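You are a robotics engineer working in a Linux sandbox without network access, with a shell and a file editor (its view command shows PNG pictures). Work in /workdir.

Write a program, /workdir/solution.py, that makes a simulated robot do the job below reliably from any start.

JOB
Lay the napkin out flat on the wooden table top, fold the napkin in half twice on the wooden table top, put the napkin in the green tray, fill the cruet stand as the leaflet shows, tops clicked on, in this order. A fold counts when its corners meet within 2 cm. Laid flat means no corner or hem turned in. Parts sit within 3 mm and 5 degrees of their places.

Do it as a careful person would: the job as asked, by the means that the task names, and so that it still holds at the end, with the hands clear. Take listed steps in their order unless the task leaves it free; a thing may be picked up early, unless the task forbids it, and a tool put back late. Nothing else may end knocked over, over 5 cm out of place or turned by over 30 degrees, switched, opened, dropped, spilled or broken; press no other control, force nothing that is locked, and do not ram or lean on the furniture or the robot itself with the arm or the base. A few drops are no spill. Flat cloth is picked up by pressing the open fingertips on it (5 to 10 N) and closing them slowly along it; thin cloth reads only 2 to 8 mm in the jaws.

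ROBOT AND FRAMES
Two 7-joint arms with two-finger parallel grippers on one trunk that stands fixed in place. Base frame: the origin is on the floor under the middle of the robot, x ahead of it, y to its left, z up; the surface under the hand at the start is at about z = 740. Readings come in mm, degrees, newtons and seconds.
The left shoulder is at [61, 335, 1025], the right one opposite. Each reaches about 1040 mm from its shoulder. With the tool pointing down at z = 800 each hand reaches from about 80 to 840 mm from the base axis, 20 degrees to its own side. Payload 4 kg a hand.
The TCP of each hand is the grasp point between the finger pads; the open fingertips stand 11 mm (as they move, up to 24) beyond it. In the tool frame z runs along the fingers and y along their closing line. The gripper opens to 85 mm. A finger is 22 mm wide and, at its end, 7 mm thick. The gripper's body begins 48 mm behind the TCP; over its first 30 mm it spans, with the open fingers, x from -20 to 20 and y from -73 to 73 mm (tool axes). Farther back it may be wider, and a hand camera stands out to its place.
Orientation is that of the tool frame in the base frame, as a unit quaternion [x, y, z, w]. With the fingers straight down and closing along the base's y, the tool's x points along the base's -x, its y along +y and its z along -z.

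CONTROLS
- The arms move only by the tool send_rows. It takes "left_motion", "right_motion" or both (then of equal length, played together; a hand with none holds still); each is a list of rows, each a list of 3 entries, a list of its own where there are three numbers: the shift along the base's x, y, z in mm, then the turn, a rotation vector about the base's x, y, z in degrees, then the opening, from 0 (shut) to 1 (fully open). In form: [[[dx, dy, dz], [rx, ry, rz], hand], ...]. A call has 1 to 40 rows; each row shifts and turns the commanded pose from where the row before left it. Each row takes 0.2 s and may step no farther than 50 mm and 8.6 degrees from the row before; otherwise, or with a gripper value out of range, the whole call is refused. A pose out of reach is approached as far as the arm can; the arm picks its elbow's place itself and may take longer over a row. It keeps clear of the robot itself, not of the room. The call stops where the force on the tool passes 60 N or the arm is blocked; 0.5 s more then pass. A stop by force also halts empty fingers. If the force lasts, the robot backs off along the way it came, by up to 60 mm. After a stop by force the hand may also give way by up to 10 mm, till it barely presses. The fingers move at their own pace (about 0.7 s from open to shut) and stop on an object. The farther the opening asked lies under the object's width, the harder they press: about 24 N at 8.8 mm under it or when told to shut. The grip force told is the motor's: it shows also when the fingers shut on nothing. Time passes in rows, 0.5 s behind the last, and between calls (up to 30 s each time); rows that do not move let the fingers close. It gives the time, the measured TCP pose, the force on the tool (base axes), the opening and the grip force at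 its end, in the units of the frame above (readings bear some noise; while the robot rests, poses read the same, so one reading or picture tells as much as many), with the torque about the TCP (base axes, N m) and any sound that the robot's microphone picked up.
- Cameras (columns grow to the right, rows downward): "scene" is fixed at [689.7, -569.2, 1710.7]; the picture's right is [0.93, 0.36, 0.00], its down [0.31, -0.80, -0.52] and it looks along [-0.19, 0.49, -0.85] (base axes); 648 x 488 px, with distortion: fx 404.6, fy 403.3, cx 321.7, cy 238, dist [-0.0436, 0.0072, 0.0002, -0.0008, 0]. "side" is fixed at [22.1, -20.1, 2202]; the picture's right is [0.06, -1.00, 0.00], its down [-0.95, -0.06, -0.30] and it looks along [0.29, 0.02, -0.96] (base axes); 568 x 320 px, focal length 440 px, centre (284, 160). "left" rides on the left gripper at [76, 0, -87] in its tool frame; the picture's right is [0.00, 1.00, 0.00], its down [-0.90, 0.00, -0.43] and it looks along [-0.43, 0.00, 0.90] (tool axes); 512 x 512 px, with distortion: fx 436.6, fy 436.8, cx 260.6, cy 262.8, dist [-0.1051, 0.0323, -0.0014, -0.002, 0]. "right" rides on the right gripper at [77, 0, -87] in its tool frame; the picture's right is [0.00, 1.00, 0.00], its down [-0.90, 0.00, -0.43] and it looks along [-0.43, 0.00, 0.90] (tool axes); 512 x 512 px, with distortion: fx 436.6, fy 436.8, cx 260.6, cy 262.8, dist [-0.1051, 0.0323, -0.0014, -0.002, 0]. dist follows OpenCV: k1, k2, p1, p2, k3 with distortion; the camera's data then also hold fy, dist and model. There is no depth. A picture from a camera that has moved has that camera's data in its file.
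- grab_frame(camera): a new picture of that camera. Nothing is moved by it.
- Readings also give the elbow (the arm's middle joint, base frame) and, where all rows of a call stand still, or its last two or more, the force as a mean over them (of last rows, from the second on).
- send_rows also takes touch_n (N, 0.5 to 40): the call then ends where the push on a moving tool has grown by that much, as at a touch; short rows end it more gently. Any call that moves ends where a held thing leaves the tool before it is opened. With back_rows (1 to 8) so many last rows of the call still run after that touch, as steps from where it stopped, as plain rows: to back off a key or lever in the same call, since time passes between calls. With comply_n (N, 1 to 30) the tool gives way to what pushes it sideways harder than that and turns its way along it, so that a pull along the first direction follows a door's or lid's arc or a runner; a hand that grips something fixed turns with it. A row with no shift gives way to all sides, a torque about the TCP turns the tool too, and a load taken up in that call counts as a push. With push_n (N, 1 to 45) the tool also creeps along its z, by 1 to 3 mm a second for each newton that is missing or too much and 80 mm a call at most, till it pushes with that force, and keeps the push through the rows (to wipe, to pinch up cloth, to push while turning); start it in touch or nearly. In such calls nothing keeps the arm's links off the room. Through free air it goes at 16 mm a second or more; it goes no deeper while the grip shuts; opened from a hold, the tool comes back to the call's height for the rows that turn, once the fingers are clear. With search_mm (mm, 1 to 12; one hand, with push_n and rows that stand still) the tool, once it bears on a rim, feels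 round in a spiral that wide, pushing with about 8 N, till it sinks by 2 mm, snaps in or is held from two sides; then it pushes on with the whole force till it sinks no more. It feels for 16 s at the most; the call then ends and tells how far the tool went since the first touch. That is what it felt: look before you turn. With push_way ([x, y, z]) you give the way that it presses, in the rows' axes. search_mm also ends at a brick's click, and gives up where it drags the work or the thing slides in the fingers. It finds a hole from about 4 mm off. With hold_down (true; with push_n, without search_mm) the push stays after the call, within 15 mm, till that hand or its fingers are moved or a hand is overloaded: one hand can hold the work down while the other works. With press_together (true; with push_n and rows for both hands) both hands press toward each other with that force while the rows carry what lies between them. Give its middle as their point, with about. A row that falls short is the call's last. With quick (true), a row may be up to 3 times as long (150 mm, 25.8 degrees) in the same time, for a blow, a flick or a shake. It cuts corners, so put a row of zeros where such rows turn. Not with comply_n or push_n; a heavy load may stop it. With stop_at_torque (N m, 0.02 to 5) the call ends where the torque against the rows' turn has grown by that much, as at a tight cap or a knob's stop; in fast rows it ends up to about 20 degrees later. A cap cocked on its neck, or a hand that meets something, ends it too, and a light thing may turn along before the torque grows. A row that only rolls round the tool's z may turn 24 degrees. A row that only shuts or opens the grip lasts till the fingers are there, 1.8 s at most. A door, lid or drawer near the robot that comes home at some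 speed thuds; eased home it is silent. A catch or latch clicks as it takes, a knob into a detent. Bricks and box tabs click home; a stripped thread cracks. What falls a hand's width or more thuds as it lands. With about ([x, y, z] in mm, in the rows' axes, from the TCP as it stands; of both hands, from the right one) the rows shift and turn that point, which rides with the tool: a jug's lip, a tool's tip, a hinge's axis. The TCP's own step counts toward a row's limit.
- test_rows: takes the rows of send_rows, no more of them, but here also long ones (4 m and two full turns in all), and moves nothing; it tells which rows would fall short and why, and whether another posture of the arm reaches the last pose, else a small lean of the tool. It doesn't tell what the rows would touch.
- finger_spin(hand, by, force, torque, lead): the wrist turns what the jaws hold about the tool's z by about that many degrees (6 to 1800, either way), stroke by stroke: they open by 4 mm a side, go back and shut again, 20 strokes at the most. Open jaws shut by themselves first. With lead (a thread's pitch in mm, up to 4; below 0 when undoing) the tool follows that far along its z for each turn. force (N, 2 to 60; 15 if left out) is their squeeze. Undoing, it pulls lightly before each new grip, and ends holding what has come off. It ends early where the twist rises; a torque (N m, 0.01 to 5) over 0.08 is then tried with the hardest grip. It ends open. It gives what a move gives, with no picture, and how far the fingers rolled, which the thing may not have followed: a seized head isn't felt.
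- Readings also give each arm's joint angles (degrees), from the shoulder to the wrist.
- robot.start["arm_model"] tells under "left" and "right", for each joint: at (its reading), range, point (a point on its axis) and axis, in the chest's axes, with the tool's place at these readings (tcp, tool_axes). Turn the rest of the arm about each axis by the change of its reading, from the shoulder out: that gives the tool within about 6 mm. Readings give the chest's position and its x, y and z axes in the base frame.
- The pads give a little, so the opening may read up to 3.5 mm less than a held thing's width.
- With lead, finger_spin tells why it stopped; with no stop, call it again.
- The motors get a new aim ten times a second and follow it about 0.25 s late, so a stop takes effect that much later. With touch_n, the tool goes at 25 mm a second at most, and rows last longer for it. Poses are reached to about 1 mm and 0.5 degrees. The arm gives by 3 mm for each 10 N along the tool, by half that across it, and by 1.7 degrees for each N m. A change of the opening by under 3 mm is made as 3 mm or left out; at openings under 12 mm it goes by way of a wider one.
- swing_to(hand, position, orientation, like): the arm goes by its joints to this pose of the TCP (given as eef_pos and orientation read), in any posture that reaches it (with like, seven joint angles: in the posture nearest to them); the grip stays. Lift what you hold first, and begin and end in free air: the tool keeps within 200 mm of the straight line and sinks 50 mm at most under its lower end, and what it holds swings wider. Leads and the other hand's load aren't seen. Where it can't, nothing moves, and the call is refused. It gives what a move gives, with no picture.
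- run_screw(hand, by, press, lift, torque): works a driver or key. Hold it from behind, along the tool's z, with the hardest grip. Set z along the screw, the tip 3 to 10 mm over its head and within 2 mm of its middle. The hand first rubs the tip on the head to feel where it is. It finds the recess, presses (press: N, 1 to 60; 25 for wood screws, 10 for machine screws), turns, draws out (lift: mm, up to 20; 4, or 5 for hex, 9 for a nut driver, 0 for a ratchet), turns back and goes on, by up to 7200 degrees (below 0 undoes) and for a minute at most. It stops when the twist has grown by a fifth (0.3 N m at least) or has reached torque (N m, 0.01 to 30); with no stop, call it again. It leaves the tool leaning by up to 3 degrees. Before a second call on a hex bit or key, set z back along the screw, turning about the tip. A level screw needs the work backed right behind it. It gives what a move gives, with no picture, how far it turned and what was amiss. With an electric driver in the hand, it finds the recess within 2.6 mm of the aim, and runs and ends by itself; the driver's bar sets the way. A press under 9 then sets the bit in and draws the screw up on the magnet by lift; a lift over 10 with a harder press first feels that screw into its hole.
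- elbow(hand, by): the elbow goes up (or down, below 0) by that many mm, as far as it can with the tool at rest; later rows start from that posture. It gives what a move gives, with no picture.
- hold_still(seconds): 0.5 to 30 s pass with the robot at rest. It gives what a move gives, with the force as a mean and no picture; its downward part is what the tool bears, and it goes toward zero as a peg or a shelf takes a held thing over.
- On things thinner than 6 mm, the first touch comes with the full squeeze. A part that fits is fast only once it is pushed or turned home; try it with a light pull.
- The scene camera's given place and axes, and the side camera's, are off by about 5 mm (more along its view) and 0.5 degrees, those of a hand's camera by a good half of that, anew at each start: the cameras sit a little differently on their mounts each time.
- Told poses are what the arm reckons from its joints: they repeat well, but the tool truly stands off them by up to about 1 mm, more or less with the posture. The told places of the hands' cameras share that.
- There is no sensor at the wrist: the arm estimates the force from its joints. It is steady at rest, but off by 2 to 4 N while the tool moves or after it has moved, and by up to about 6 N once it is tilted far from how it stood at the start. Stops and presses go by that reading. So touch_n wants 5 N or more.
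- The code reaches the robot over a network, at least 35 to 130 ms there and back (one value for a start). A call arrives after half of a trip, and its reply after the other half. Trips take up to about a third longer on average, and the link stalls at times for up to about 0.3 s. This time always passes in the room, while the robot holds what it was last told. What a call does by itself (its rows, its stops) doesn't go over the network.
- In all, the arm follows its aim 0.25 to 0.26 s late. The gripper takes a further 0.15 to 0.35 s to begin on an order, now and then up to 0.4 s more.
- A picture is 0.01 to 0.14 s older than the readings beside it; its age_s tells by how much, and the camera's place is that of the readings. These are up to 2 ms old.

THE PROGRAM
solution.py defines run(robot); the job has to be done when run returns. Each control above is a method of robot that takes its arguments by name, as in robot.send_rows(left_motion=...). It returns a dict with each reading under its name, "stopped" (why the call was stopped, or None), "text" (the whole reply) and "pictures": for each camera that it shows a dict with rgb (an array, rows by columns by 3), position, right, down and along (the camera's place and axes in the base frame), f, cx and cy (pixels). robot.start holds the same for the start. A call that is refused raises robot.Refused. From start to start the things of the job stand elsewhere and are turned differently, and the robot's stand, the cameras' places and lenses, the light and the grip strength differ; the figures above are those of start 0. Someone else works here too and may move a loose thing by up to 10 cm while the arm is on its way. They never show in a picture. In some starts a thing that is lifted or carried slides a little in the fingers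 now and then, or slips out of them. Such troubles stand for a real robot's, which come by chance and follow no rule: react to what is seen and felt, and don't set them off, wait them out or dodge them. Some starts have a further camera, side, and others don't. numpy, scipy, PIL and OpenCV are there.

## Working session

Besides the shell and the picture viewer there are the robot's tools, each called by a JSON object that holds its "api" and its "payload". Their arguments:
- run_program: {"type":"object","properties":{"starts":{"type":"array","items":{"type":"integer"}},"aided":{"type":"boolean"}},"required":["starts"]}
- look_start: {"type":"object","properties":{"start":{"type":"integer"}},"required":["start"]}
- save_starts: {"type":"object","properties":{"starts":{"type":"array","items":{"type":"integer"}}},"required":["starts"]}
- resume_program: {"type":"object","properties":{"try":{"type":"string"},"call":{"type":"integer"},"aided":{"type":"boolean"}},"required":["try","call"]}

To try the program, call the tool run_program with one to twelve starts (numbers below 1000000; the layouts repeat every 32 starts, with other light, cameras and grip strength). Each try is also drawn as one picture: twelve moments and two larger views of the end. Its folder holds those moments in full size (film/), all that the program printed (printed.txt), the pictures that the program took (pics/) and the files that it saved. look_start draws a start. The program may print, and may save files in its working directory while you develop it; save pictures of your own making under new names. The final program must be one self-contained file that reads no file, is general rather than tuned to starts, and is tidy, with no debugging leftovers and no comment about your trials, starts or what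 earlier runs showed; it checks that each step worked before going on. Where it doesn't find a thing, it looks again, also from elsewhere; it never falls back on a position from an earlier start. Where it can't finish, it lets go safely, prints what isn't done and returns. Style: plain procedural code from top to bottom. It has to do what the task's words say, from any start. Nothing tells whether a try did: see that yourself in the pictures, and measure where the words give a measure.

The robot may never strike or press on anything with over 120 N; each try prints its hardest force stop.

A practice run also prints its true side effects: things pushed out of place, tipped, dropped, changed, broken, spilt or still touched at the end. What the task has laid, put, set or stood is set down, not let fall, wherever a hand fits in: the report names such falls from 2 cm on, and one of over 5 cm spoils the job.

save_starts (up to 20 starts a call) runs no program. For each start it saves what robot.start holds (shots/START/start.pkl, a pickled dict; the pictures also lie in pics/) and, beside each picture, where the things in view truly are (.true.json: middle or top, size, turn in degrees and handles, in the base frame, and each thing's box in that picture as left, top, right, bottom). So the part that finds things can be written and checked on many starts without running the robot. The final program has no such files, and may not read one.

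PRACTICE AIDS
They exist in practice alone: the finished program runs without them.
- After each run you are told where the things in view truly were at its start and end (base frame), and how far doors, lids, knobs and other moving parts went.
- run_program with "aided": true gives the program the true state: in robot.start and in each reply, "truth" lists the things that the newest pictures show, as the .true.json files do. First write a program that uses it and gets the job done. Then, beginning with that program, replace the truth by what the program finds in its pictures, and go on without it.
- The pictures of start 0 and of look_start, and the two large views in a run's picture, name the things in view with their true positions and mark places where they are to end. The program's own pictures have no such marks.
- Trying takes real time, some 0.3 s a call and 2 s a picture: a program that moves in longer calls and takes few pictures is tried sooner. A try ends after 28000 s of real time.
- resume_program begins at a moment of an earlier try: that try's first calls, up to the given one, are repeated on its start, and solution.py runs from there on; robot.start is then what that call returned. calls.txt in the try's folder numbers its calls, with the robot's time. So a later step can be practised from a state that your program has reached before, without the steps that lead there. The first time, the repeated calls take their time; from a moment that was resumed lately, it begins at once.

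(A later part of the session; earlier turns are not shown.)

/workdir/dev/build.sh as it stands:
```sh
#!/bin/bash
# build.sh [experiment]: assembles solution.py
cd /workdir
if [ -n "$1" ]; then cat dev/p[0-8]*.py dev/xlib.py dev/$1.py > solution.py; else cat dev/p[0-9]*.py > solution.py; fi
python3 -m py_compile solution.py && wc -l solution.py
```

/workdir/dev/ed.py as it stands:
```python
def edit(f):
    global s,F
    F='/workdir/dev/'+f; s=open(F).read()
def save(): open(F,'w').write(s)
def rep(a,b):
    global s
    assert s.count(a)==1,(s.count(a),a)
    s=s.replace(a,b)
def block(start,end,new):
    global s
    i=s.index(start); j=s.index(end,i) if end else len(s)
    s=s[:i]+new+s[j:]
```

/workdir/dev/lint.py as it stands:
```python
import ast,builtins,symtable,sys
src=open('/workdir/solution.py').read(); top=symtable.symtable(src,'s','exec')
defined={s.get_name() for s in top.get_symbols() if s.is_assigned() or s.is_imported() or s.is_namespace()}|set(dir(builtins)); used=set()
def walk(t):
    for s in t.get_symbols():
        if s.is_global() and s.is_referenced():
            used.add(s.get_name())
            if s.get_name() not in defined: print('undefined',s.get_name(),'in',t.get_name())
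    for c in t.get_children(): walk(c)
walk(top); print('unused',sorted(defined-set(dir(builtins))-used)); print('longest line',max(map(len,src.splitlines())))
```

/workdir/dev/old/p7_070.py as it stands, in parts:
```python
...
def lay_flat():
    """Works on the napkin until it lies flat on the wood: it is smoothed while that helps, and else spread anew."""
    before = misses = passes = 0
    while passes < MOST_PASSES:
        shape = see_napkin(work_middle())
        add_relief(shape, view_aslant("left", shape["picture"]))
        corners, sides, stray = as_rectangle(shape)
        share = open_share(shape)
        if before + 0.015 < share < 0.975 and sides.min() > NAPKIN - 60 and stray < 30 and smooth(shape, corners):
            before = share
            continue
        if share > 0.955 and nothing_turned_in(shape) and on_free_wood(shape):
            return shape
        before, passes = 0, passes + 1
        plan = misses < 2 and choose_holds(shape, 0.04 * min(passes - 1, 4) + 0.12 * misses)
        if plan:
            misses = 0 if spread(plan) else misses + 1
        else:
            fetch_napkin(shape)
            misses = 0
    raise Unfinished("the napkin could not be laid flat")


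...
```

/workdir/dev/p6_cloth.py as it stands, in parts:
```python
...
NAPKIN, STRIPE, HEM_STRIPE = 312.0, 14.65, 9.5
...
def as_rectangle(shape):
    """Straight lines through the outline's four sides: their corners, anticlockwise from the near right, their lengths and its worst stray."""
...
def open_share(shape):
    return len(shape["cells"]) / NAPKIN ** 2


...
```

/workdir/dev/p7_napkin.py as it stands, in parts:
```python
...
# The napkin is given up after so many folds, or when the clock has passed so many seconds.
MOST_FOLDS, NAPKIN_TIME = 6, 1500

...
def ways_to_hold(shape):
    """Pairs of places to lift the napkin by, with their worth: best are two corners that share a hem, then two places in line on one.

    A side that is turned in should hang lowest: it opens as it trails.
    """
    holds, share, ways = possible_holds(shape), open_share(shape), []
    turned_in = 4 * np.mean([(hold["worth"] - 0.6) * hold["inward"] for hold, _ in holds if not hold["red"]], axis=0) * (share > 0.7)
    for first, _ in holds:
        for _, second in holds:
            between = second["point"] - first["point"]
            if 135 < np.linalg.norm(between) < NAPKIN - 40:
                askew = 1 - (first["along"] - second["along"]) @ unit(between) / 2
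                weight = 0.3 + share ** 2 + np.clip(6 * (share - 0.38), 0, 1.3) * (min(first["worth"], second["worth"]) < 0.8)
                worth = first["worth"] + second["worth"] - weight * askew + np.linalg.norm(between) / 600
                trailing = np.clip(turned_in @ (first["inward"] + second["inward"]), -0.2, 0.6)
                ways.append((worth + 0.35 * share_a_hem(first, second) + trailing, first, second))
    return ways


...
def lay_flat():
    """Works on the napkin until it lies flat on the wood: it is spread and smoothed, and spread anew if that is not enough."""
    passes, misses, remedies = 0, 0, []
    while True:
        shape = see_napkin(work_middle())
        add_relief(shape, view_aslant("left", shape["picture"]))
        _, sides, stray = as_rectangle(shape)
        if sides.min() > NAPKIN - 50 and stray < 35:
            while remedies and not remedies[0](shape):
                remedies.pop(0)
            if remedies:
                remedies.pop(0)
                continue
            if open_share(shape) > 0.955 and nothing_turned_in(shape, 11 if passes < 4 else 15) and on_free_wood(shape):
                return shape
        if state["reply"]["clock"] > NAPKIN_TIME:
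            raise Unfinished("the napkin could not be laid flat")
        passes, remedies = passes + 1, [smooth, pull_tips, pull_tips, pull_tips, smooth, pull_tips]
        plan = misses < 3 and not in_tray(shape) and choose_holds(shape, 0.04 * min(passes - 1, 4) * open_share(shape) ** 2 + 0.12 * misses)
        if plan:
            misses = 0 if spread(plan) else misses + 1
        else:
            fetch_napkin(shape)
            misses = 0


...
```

View /tmp/m49.png

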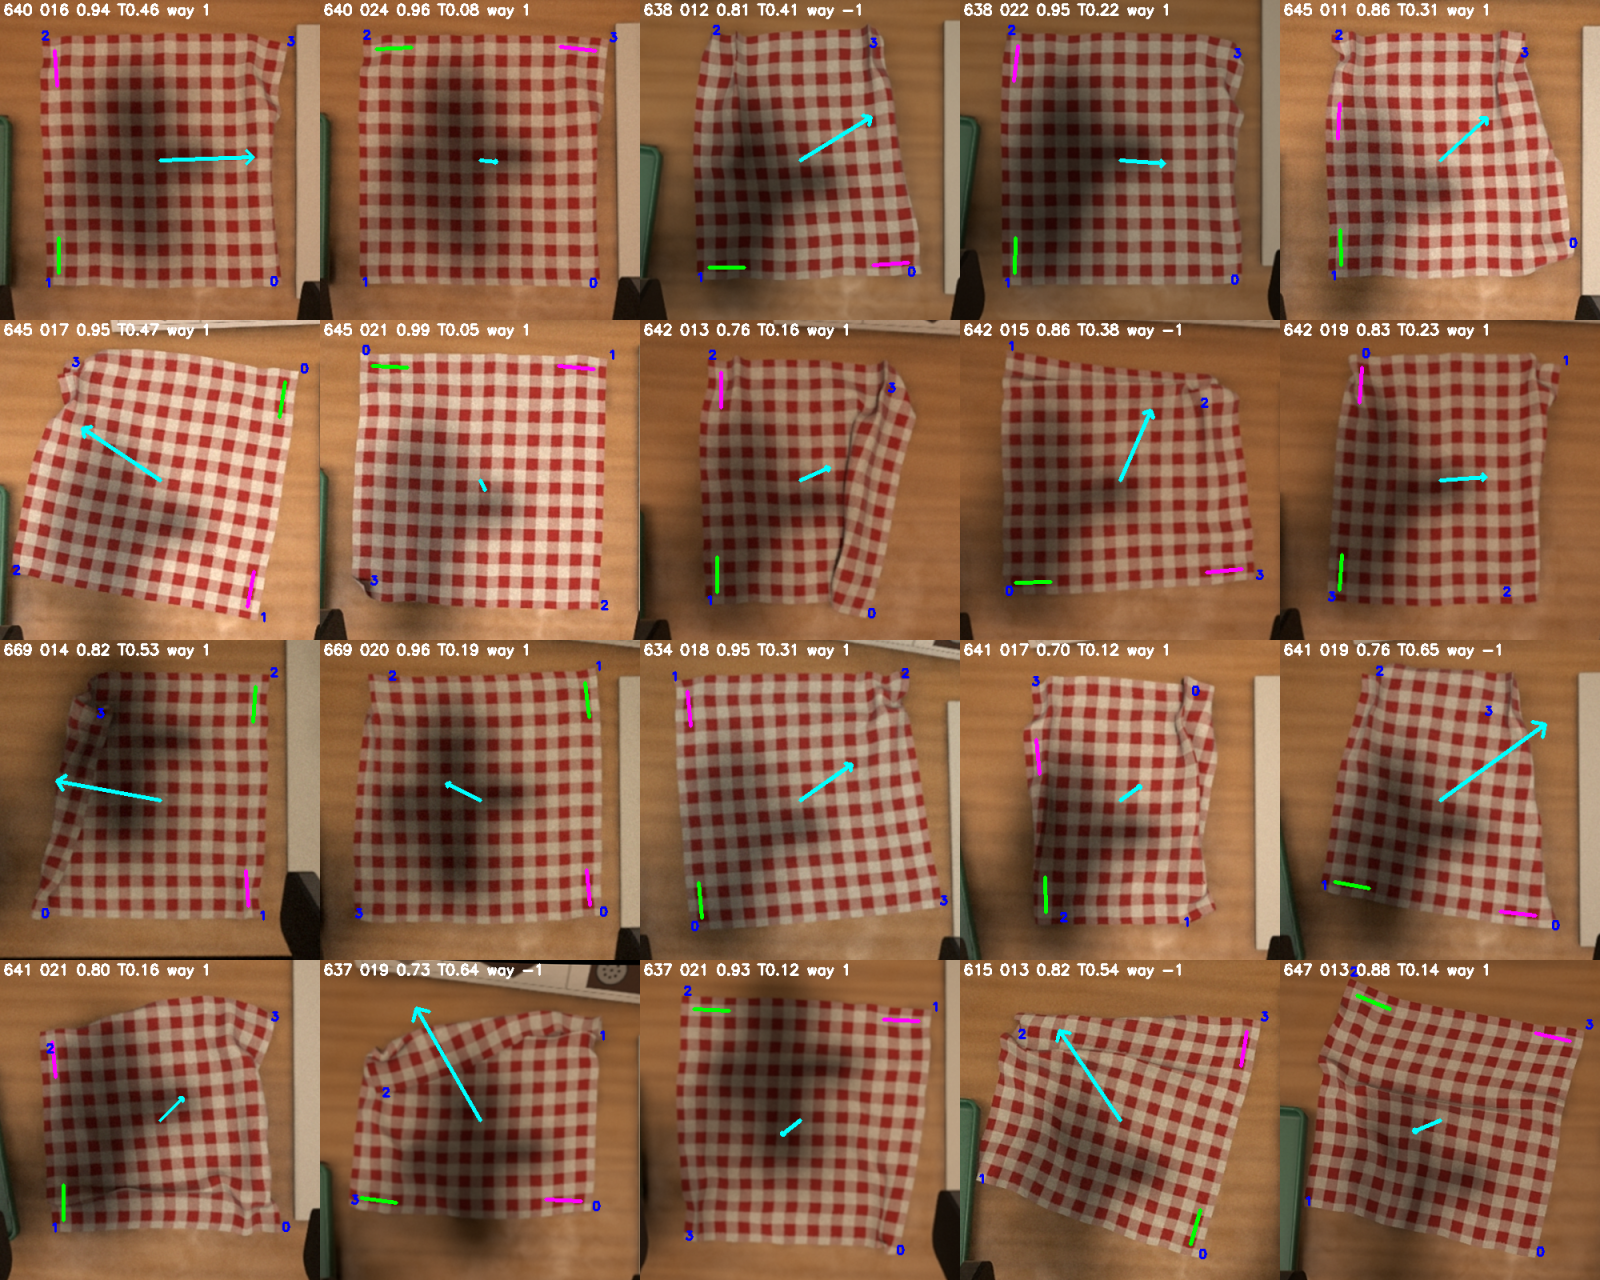

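```bash
cd /workdir; python3 - <<'E'
exec(open('dev/ed.py').read())
edit('p7_napkin.py')
rep("turned_in = 4 * np.mean(","turned_in = 8 * np.mean(")
rep('''    passes, misses, remedies = 0, 0, []
''','''    passes, misses, remedies, share = 0, 0, [], 0.0
''')
rep('''        _, sides, stray = as_rectangle(shape)
        if sides.min() > NAPKIN - 50 and stray < 35:
''','''        _, sides, stray = as_rectangle(shape)
        if len(remedies) < 6 and open_share(shape) < share + 0.004:
            del remedies[:2]
        share = open_share(shape)
        if sides.min() > NAPKIN - 50 and stray < 35:
''')
rep("if open_share(shape) > 0.955 and nothing","if share > 0.955 and nothing")
rep("min(passes - 1, 4) * open_share(shape) ** 2","min(passes - 1, 4) * share ** 2")
rep("MOST_FOLDS, NAPKIN_TIME = 6, 1500","MOST_FOLDS, NAPKIN_TIME = 6, 650")
save()
E
dev/build.sh; python3 dev/lint.py; cat dev/p5_parts.py
```

```text
2295 solution.py
unused ['run']
longest line 149


# ---------------------------------------------------------------- handling the parts

# The leaflet, seen from above: oil, cheese, chili and vinegar stand anticlockwise in the wells.
WELLS = {"oil cruet": 0, "cheese shaker": 1, "chili shaker": 2, "vinegar cruet": 3}
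CAPS = {"first pourer": "oil cruet", "second pourer": "vinegar cruet", "first top": "cheese shaker", "second top": "chili shaker"}
# Where the fingers cross a part's axis, how far their tips pass it, and how deep the part goes into its place.
GRIP = {"cruet": (56.0, 10.0), "shaker": (46.0, 10.0), "pourer": (9.0, 7.0), "top": (8.0, 5.5)}
SINKS = {"cruet": WELL_DEPTH, "shaker": WELL_DEPTH, "pourer": 10.0, "top": 10.0}
# The least score at which a part counts as seen in its place.
SEATED = {"cruet": 0.38, "shaker": 0.4, "pourer": 0.33, "top": 0.7}


def seat_of(name):
    """Where the foot of a part belongs."""
    if name in CAPS:
        return seat_of(CAPS[name]) + UP * (height_of(CAPS[name]) - SINKS[KINDS[name]])
    stand = state["stand"]
    well = stand["foot"][:2] + direction(stand["yaw"] + 45 + 90 * WELLS[name]) * WELL_SPACING / np.sqrt(2)
    return at_height(well, stand["foot"][2] + STAND[2] - SINKS[KINDS[name]])


def tilt_of(axis):
    return np.degrees(np.arccos(np.clip(axis[2], -1, 1)))


def ways_to_take(axis, to_set_upright):
    """Orientations of the hand that close squarely on a part, with how awkward each is."""
    toward, tilt = heading(axis), tilt_of(axis)
    if tilt < 45:
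        tipped = turn(unit(np.cross(UP, axis)) * tilt)
        return [(abs(pitch) / 2, tipped @ tool_axes(yaw, direction(yaw) * pitch))
                for yaw in range(0, 360, 15) for pitch in (0, 10, -10, 20, -20, 30, -30)]
    if to_set_upright:
        return [((tilt - lean) / 15, tool_axes(yaw, -direction(toward) * lean))
                for yaw in (toward, toward + 180) for lean in (0, 15, 30, 45, 60) if tilt - lean < 100]
    return [(abs(pitch) / 6 + abs(roll) / 2, turn(axis * roll) @ tool_axes(yaw, direction(yaw) * pitch))
            for yaw in (toward, toward + 180) for pitch in (0, 15, -15, 30, -30) for roll in (0, 8, -8, 16, -16)]


def as_held(name, part, point, axes):
    """A part in the frame of the hand that has closed on it, with balls that cover it."""
    foot, axis = (part["foot"] - point) @ axes * [1, 0, 1], unit(part["axis"] @ axes * [1, 0, 1])
    load = [(*(foot + axis * along), radius) for radius, low, high in SHAPES[KINDS[name]]
            for along in np.linspace(low + min(radius, high - low) / 2, high - 3, 4)]
    return {"name": name, "foot": foot, "axis": axis, "load": np.array(load)}


def pose_to_put(held, foot, yaw, lying=False):
    """The hand's pose that has the held part's foot at a point, upright or lying."""
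    pitch = np.degrees(np.arctan2(held["axis"][0], -held["axis"][2]))
    axes = tool_axes(yaw, direction(yaw) * (pitch - lying * np.copysign(90, pitch)))
    return foot - axes @ held["foot"], axes


def can_stand(held):
    """Whether the held part could be set upright on the table."""
    return held["name"] not in CAPS and held["axis"][2] < -0.6


def yaws_to_seat(held):
    """The yaws at which the hand has room to set the held part in its place, the best first."""
    name, plans = held["name"], []
    for yaw in range(0, 360, 15):
        point, axes = pose_to_put(held, seat_of(name), yaw)
        poses = [(point + UP * up, axes) for up in (0, 30, 70)]
        if all(comfortable("right", *pose) for pose in poses):
            room = hand_room(poses, 2 * radius_of(name) + 12, [name, CAPS.get(name)])
            plans += [(abs(wrap(yaw - bearing("right", point))) / 40 - min(room, 12), yaw)] * (room > 0)
    return [yaw for _, yaw in sorted(plans)]


def plan_grasps(name, part, to_set_upright):
    """Poses and openings that take a part, those with the most room about first."""
    along, past = GRIP[KINDS[name]]
    width = 2 * radius_of(name)
    to_turn_up = to_set_upright and tilt_of(part["axis"]) > 45
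    plans = []
    for awkward, axes in ways_to_take(part["axis"], to_set_upright):
        point = part["foot"] + part["axis"] * along + axes[:, 2] * (past - fingertip_reach(width))
        if not comfortable("right", point, axes):
            continue
        if to_turn_up and len(yaws_to_seat(as_held(name, part, point, axes))) < 2:
            if not can_stand(as_held(name, part, point, axes)):
                continue
            awkward += 12
        twist = abs(wrap(yaw_and_lean(axes)[0] - bearing("right", point)))
        options = []
        for spare in (22, 11):
            lift = max(2.0 - min(floor_room(point, axes, width), floor_room(point, axes, width + spare)), 0)
            poses = [eased("right", point + UP * (lift + up), axes) for up in (0, 20, 50, 100)]
            room = hand_room(poses, width + spare, [name])
            if room > (2 if to_turn_up else -3) and lift < 9:
                options.append((awkward + twist / 40 + 1.5 * lift - min(room, 10) - spare / 4, poses[0], width + spare))
        plans += sorted(options, key=lambda plan: plan[0])[:1]
    return [plan[1:] for plan in sorted(plans, key=lambda plan: plan[0])]


def take(name, to_set_upright):
    """Closes the hand on a part and lifts it a little. Returns how it sits in the hand, or None if it is not to be had."""
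    part = state[name]
    top = max(part["foot"][2], (part["foot"] + part["axis"] * height_of(name))[2]) + radius_of(name) * np.hypot(*part["axis"][:2])
    for (point, axes), width in plan_grasps(name, part, to_set_upright)[:6]:
        state["grip"]["right"] = width
        above = eased("right", at_height(point, max(top + 36, point[2] + 25)), axes)
        if not travel("right", *above) and in_reach(path_to({"right": (point, axes)})):
            if move("right", point + UP * 14, axes, speed=10):
                raise Lost
            if not move("right", point, axes, speed=5, touch_n=9) or position("right")[2] < point[2] + 3:
                break
            move("right", *above, speed=10)
    else:
        return None
    set_grip(["right"], [0])
    if not -(11 if KINDS[name] == "pourer" else 4.5) < opening("right") - 2 * radius_of(name) < 2.5:
        raise Lost
    held = state["held"] = as_held(name, part, position("right"), orientation("right"))
    carry_on(shift(["right"], UP * 18, 8))
    return held


def carry_on(stopped):
    """Ends the carrying of a thing that is no longer in the hand, or has run into something."""
    if stopped or opening("right") < 12:
        raise Lost


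def let_go(held):
    del state["held"]
    set_grip(["right"], [2 * radius_of(held["name"]) + 12])
    withdraw("right", 55)


def put_down(held, point, axes):
    """Sets the held part down with the hand at a pose; False if the arm cannot get there."""
    name = held["name"]
    stopped = travel("right", point + UP * 28, axes, 35, [name], held["load"])
    if stopped == OUT_OF_REACH:
        return False
    carry_on(stopped)
    move("right", point - UP * 12, speed=4, touch_n=6)
    point, axes = position("right"), orientation("right")
    state[name] = {"foot": point + axes @ held["foot"], "axis": axes @ held["axis"]}
    let_go(held)
    return True


def set_aside(held, clear_of_work=None):
    """Puts the held part down in a free place: a bottle upright if the grip allows it, else as it was taken."""
    name = held["name"]
    lying = tilt_of(state[name]["axis"]) > 45 and not can_stand(held)
    radius = height_of(name) / 2 + 8 if lying else radius_of(name)
    for spot in free_spots(middle_of(name), radius, [name], clear_of_work and clear_of_work + radius)[:400:4]:
        for yaw in yaw_and_lean(orientation("right"))[0] + np.array([0, 45, -45, 90, -90]):
            axis = pose_to_put(held, spot, yaw, lying)[1] @ held["axis"]
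            pose = pose_to_put(held, spot + lying * (UP * radius_of(name) - axis * height_of(name) / 2), yaw, lying)
            if comfortable("right", *pose) and hand_room([pose], 2 * radius_of(name) + 12, [name]) > 5 and put_down(held, *pose):
                return
    raise Unfinished(f"there is no free place for the {name}")


def lay_ready(held):
    """Lays the held part where, and the way round that, the hand can take it to set it upright."""
    name = held["name"]
    for spot in free_spots(state["board"]["foot"] + [-20, 230, 0], height_of(name) / 2 + 8, [name])[:600:20]:
        for toward in sorted(range(-180, 180, 20), key=lambda toward: abs(wrap(toward - bearing("right", spot) + 100))):
            axis = at_height(direction(toward), 0)
            part = {"foot": spot + UP * radius_of(name) - axis * height_of(name) / 2, "axis": axis}
            pose = pose_to_put(held, part["foot"], toward + 180 * (held["axis"][0] < 0), lying=True)
            if comfortable("right", *pose) and len(plan_grasps(name, part, True)) > 1 and put_down(held, *pose):
                return
    set_aside(held)
    raise Unfinished(f"there is no room to set the {name} upright")


def pick_up(name, to_set_upright):
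    """Takes a loose part; one that lies badly for being set upright is first laid ready."""
    for _ in range(3):
        if wound_up("right"):
            rest("right")
        if name not in state:
            survey([name])
        plans = plan_grasps(name, state[name], False)
        locate(name, yaw_and_lean(plans[0][0][1])[0] if plans else bearing("right", middle_of(name)))
        held = take(name, to_set_upright)
        if held:
            return held
        held = to_set_upright and tilt_of(state[name]["axis"]) > 45 and take(name, False)
        if not held:
            break
        lay_ready(held)
    raise Unfinished(f"the hand cannot get at the {name}")


def foot_height(held):
    return (position("right") + orientation("right") @ held["foot"])[2]


def hover_over_seat(held, offset):
    """Brings the held part just over its place. Returns the hand's yaw there, or None."""
    name = held["name"]
    for yaw in yaws_to_seat(held)[:6]:
        entry = seat_of(name) + offset + UP * SINKS[KINDS[name]]
        stopped = travel("right", *pose_to_put(held, entry + UP * 28, yaw), 30, [name], held["load"])
        if stopped != OUT_OF_REACH:
            carry_on(stopped)
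            if in_reach(path_to({"right": pose_to_put(held, seat_of(name), yaw)})):
                return yaw
    return None


def fit_in(held):
    """Lowers the held part into its well or onto its bottle, and lets go only when it is in.

    It may have slid in the fingers, so it also counts as in once it has sunk well below where it met the rim.
    A top tilts in the fingers on the rim, so it has one try for each grip.
    """
    name = held["name"]
    sinks, touches = SINKS[KINDS[name]], []
    for count in range(1 if KINDS[name] == "top" else 4):
        locate_stand((yaws_to_seat(held) + [0])[0], [name], held["load"])
        seat, offset = seat_of(name), at_height(direction(120 * count) * 3.2 * (count > 0), 0)
        yaw = hover_over_seat(held, offset)
        if yaw is None:
            break
        move("right", *pose_to_put(held, seat + offset - UP * 10, yaw), speed=4, touch_n=7)
        touches.append(foot_height(held) - seat[2])
        if touches[-1] > max(0.2 * sinks, max(touches) - 0.8 * sinks) and opening("right") > 12:
            set_grip(["right"], [state["grip"]["right"]] * 5, push_n=10, search_mm=5, push_way=[0, 0, -1])
        carry_on(None)
        if -8.5 < foot_height(held) - seat[2] < max(0.28 * sinks, max(touches) - 0.72 * sinks):
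            return let_go(held)
        carry_on(shift(["right"], UP * 40, 10))
    raise Lost


def press_home(name):
    """Presses a pourer or top with the fingertips until it clicks."""
    seat, clicks = seat_of(name), state["clicks"]
    point = seat + UP * (SHAPES[KINDS[name]][0][2] + fingertip_reach(14))
    options = [eased("right", point, tool_axes(yaw))[1] for yaw in bearing("right", seat) + np.arange(-90, 91, 15)]
    options.sort(key=lambda axes: -hand_room([(point, axes)], 14, [name, CAPS[name]]))
    state["grip"]["right"] = 14.0
    if all(travel("right", point + UP * 40, axes) for axes in options):
        raise Unfinished(f"the hand cannot get at the {name} to press it on")
    move("right", point + UP * 8, speed=10)
    move("right", point - UP * 5, speed=4, touch_n=6)
    for force in (25, 35, 44):
        if state["clicks"] == clicks and abs(position("right")[2] - point[2]) < 16:
            set_grip(["right"], [14] * 6, push_n=force)
    withdraw("right", 55)


def recover(from_rest):
    """Sets down what the hand still has, lifts it and looks over the table anew."""
    if "held" in state and opening("right") > 12:
        try:
            set_aside(state["held"])
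        except (Lost, Unfinished):
            shift(["right"], UP * (TABLE + 20 - position("right")[2]), 5, touch_n=6)
    state.pop("held", None)
    set_grip(["right"], [min(max(opening("right") + 12, 50), FULL_OPENING)])
    withdraw("right", 60, 15)
    state["reply"] = state["robot"].hold_still(seconds=1.5)
    if from_rest:
        rest("right")
    survey()
    if state["placed"]:
        locate_stand(state["random"].uniform(-120, 120))


def persist(step, *arguments):
    """Takes a step anew after a miss or a slip, and from the arm's plain posture where it found no way."""
    setbacks = 0
    while True:
        try:
            return step(*arguments)
        except (Lost, Unfinished) as reason:
            setbacks += 1 if isinstance(reason, Lost) else 3
            if setbacks > 8:
                raise Unfinished(str(reason) or "it was missed or lost again and again") from reason
            recover(isinstance(reason, Unfinished))


def sits_in_place(name):
    """Whether any of a few looks from outside the stand shows the part in its place."""
    seat, kind = seat_of(name), KINDS[name]
    feet = seat + np.mgrid[-4:5, -4:5, :1].reshape(3, -1).T
    for aside in (0, 60, -60):
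        picture = look_closely(seat + UP * MIDDLE[kind], heading(seat - state["stand"]["foot"]) + aside)
        match, in_view = part_match(picture, name, feet, np.tile(UP, (len(feet), 1)), 1.0)
        if (match * (in_view > 0.5)).max() > SEATED[kind]:
            return True
    return False


def note_placed(name):
    state["placed"].append(name)
    state[name] = {"foot": seat_of(name), "axis": UP}


def mount(name):
    """Puts a part in its place. A bottle has to be seen there, and a pourer or top has to be heard to click."""
    held = name not in state["placed"] and pick_up(name, True)
    clicks = state["clicks"]
    if held:
        fit_in(held)
        note_placed(name)
    for _ in range(3):
        if name in CAPS and state["clicks"] == clicks:
            press_home(name)
        locate_stand(yaw_and_lean(orientation("right"))[0])
        if name in CAPS and state["clicks"] > clicks:
            return
        if not sits_in_place(name):
            state["placed"].remove(name)
            del state[name]
            survey()
            if name in state or name in CAPS:
                raise Lost
            note_placed(name)
        if name not in CAPS:
            return
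    raise Unfinished(f"the {name} did not click on")


def in_the_way(name):
    """Whether a loose part lies where the napkin is to be spread or where the stand is to go."""
    part = state[name]
    ends = np.array([part["foot"], part["foot"] + part["axis"] * height_of(name)])
    if np.linalg.norm((ends - state.get("kept for the stand", -1e4))[:, :2], axis=1).min() < STAND_RADIUS + radius_of(name) + 4:
        return True
    return outside_work_area(ends[:, :2]).min() < radius_of(name) + (45 if ends[:, 2].max() > TABLE + 60 else 12)


def park_part(name):
    if name in state and in_the_way(name):
        set_aside(pick_up(name, False), 50)


def places_for_stand(ignore=()):
    return free_spots(state["stand"]["foot"], STAND_RADIUS, ["stand", *ignore], 105)


def make_room():
    """Keeps a place free for the stand, and moves the parts that are in the way."""
    state.pop("kept for the stand", None)
    if "stand" in state and not stand_is_parked():
        state["kept for the stand"] = places_for_stand([name for name in KINDS if name in state and in_the_way(name)])[0]
    for name in KINDS:
        attempt(f"moving the {name} aside", persist, park_part, name)
    state.pop("kept for the stand", None)


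def stand_is_parked():
    stand = state["stand"]
    corners = stand["foot"][:2] + direction(stand["yaw"] + 45 + np.arange(4) * 90).T * STAND[0] / np.sqrt(2)
    level = board_distance(stand["foot"][:2]) < -25 or board_distance(corners).min() > 2 and board_distance(stand["foot"][:2]) > 68
    return level and outside_work_area(corners).min() > 5 and 355 < distance(stand["foot"], SHOULDER["right"]) < 560


def lower_stand(spots, axes, hold, load):
    """Lowers the held stand at the first of the spots that is in reach. False if something there bears it up."""
    for spot in spots:
        if travel("right", spot + UP * (hold + 32), axes, 20, ["stand"], load) != OUT_OF_REACH:
            break
    shift(["right"], UP * (TABLE + hold - 8 - position("right")[2]), 4, touch_n=6)
    return position("right")[2] - hold < floor_at(position("right")) + 10


def park_stand():
    """Takes the stand by two opposite wells and sets it level, clear of the work area."""
    for _ in range(5):
        point = state["stand"]["foot"] + UP * 31
        poses = [eased("right", point, tool_axes(state["stand"]["yaw"] + 45 + 90 * quarter)) for quarter in range(4)]
        poses = [pose for pose in poses if comfortable("right", *pose)]
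        axes = max(poses, key=lambda pose: min(hand_room([pose], FULL_OPENING, ["stand"]), 12)
                   - abs(wrap(yaw_and_lean(pose[1])[0] - bearing("right", point))) / 40)[1]
        state["grip"]["right"] = FULL_OPENING
        locate_stand(yaw_and_lean(axes)[0])
        if stand_is_parked():
            return
        stand, spots = state["stand"], places_for_stand()
        spots = spots[room_at(spots + 10 * UP, ["stand"]) > STAND_RADIUS]
        if not len(spots):
            make_room()
            continue
        yaw = stand["yaw"] + 45 + 90 * round((yaw_and_lean(axes)[0] - stand["yaw"] - 45) / 90)
        point, axes = eased("right", stand["foot"] + UP * 31, tool_axes(yaw))
        point = at_height(point - 20 * axes[:, 2], point[2])
        if travel("right", point + UP * 35, axes):
            raise Lost
        move("right", point + UP * 12, speed=10)
        move("right", point, speed=5, touch_n=8)
        if position("right")[2] > point[2] + 4:
            raise Lost
        set_grip(["right"], [0])
        if abs(opening("right") - 50.5) > 4:
            raise Lost
        hold = position("right")[2] - stand["foot"][2]
        load = np.array([(x, y, hold - 16, 15) for x in range(-80, 81, 16) for y in range(-80, 81, 16) if abs(x) + abs(y) <= 80], float)
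        carry_on(shift(["right"], UP * 16, 8))
        level = lower_stand(spots[:200:20], axes, hold, load)
        if not level:
            lower_stand([stand["foot"]], axes, hold, load)
        stand["foot"] = position("right") - UP * hold
        set_grip(["right"], [62])
        withdraw("right", 50)
        if not level:
            survey()
    raise Unfinished("the stand could not be set aside")


def fill_stand():
    """The leaflet's order: cruets, shakers, pourers, tops."""
    rest("left")
    survey()
    persist(park_stand)
    for name in KINDS:
        if name in CAPS and CAPS[name] not in state["placed"]:
            print(f"Not done: mounting the {name} (its bottle is not in the stand)")
        else:
            attempt(f"mounting the {name}", persist, mount, name)
```

```bash
cd /workdir; mkdir -p dev/old/1040; cp dev/p*.py solution.py dev/old/1040/
```

```text
(no output)
```

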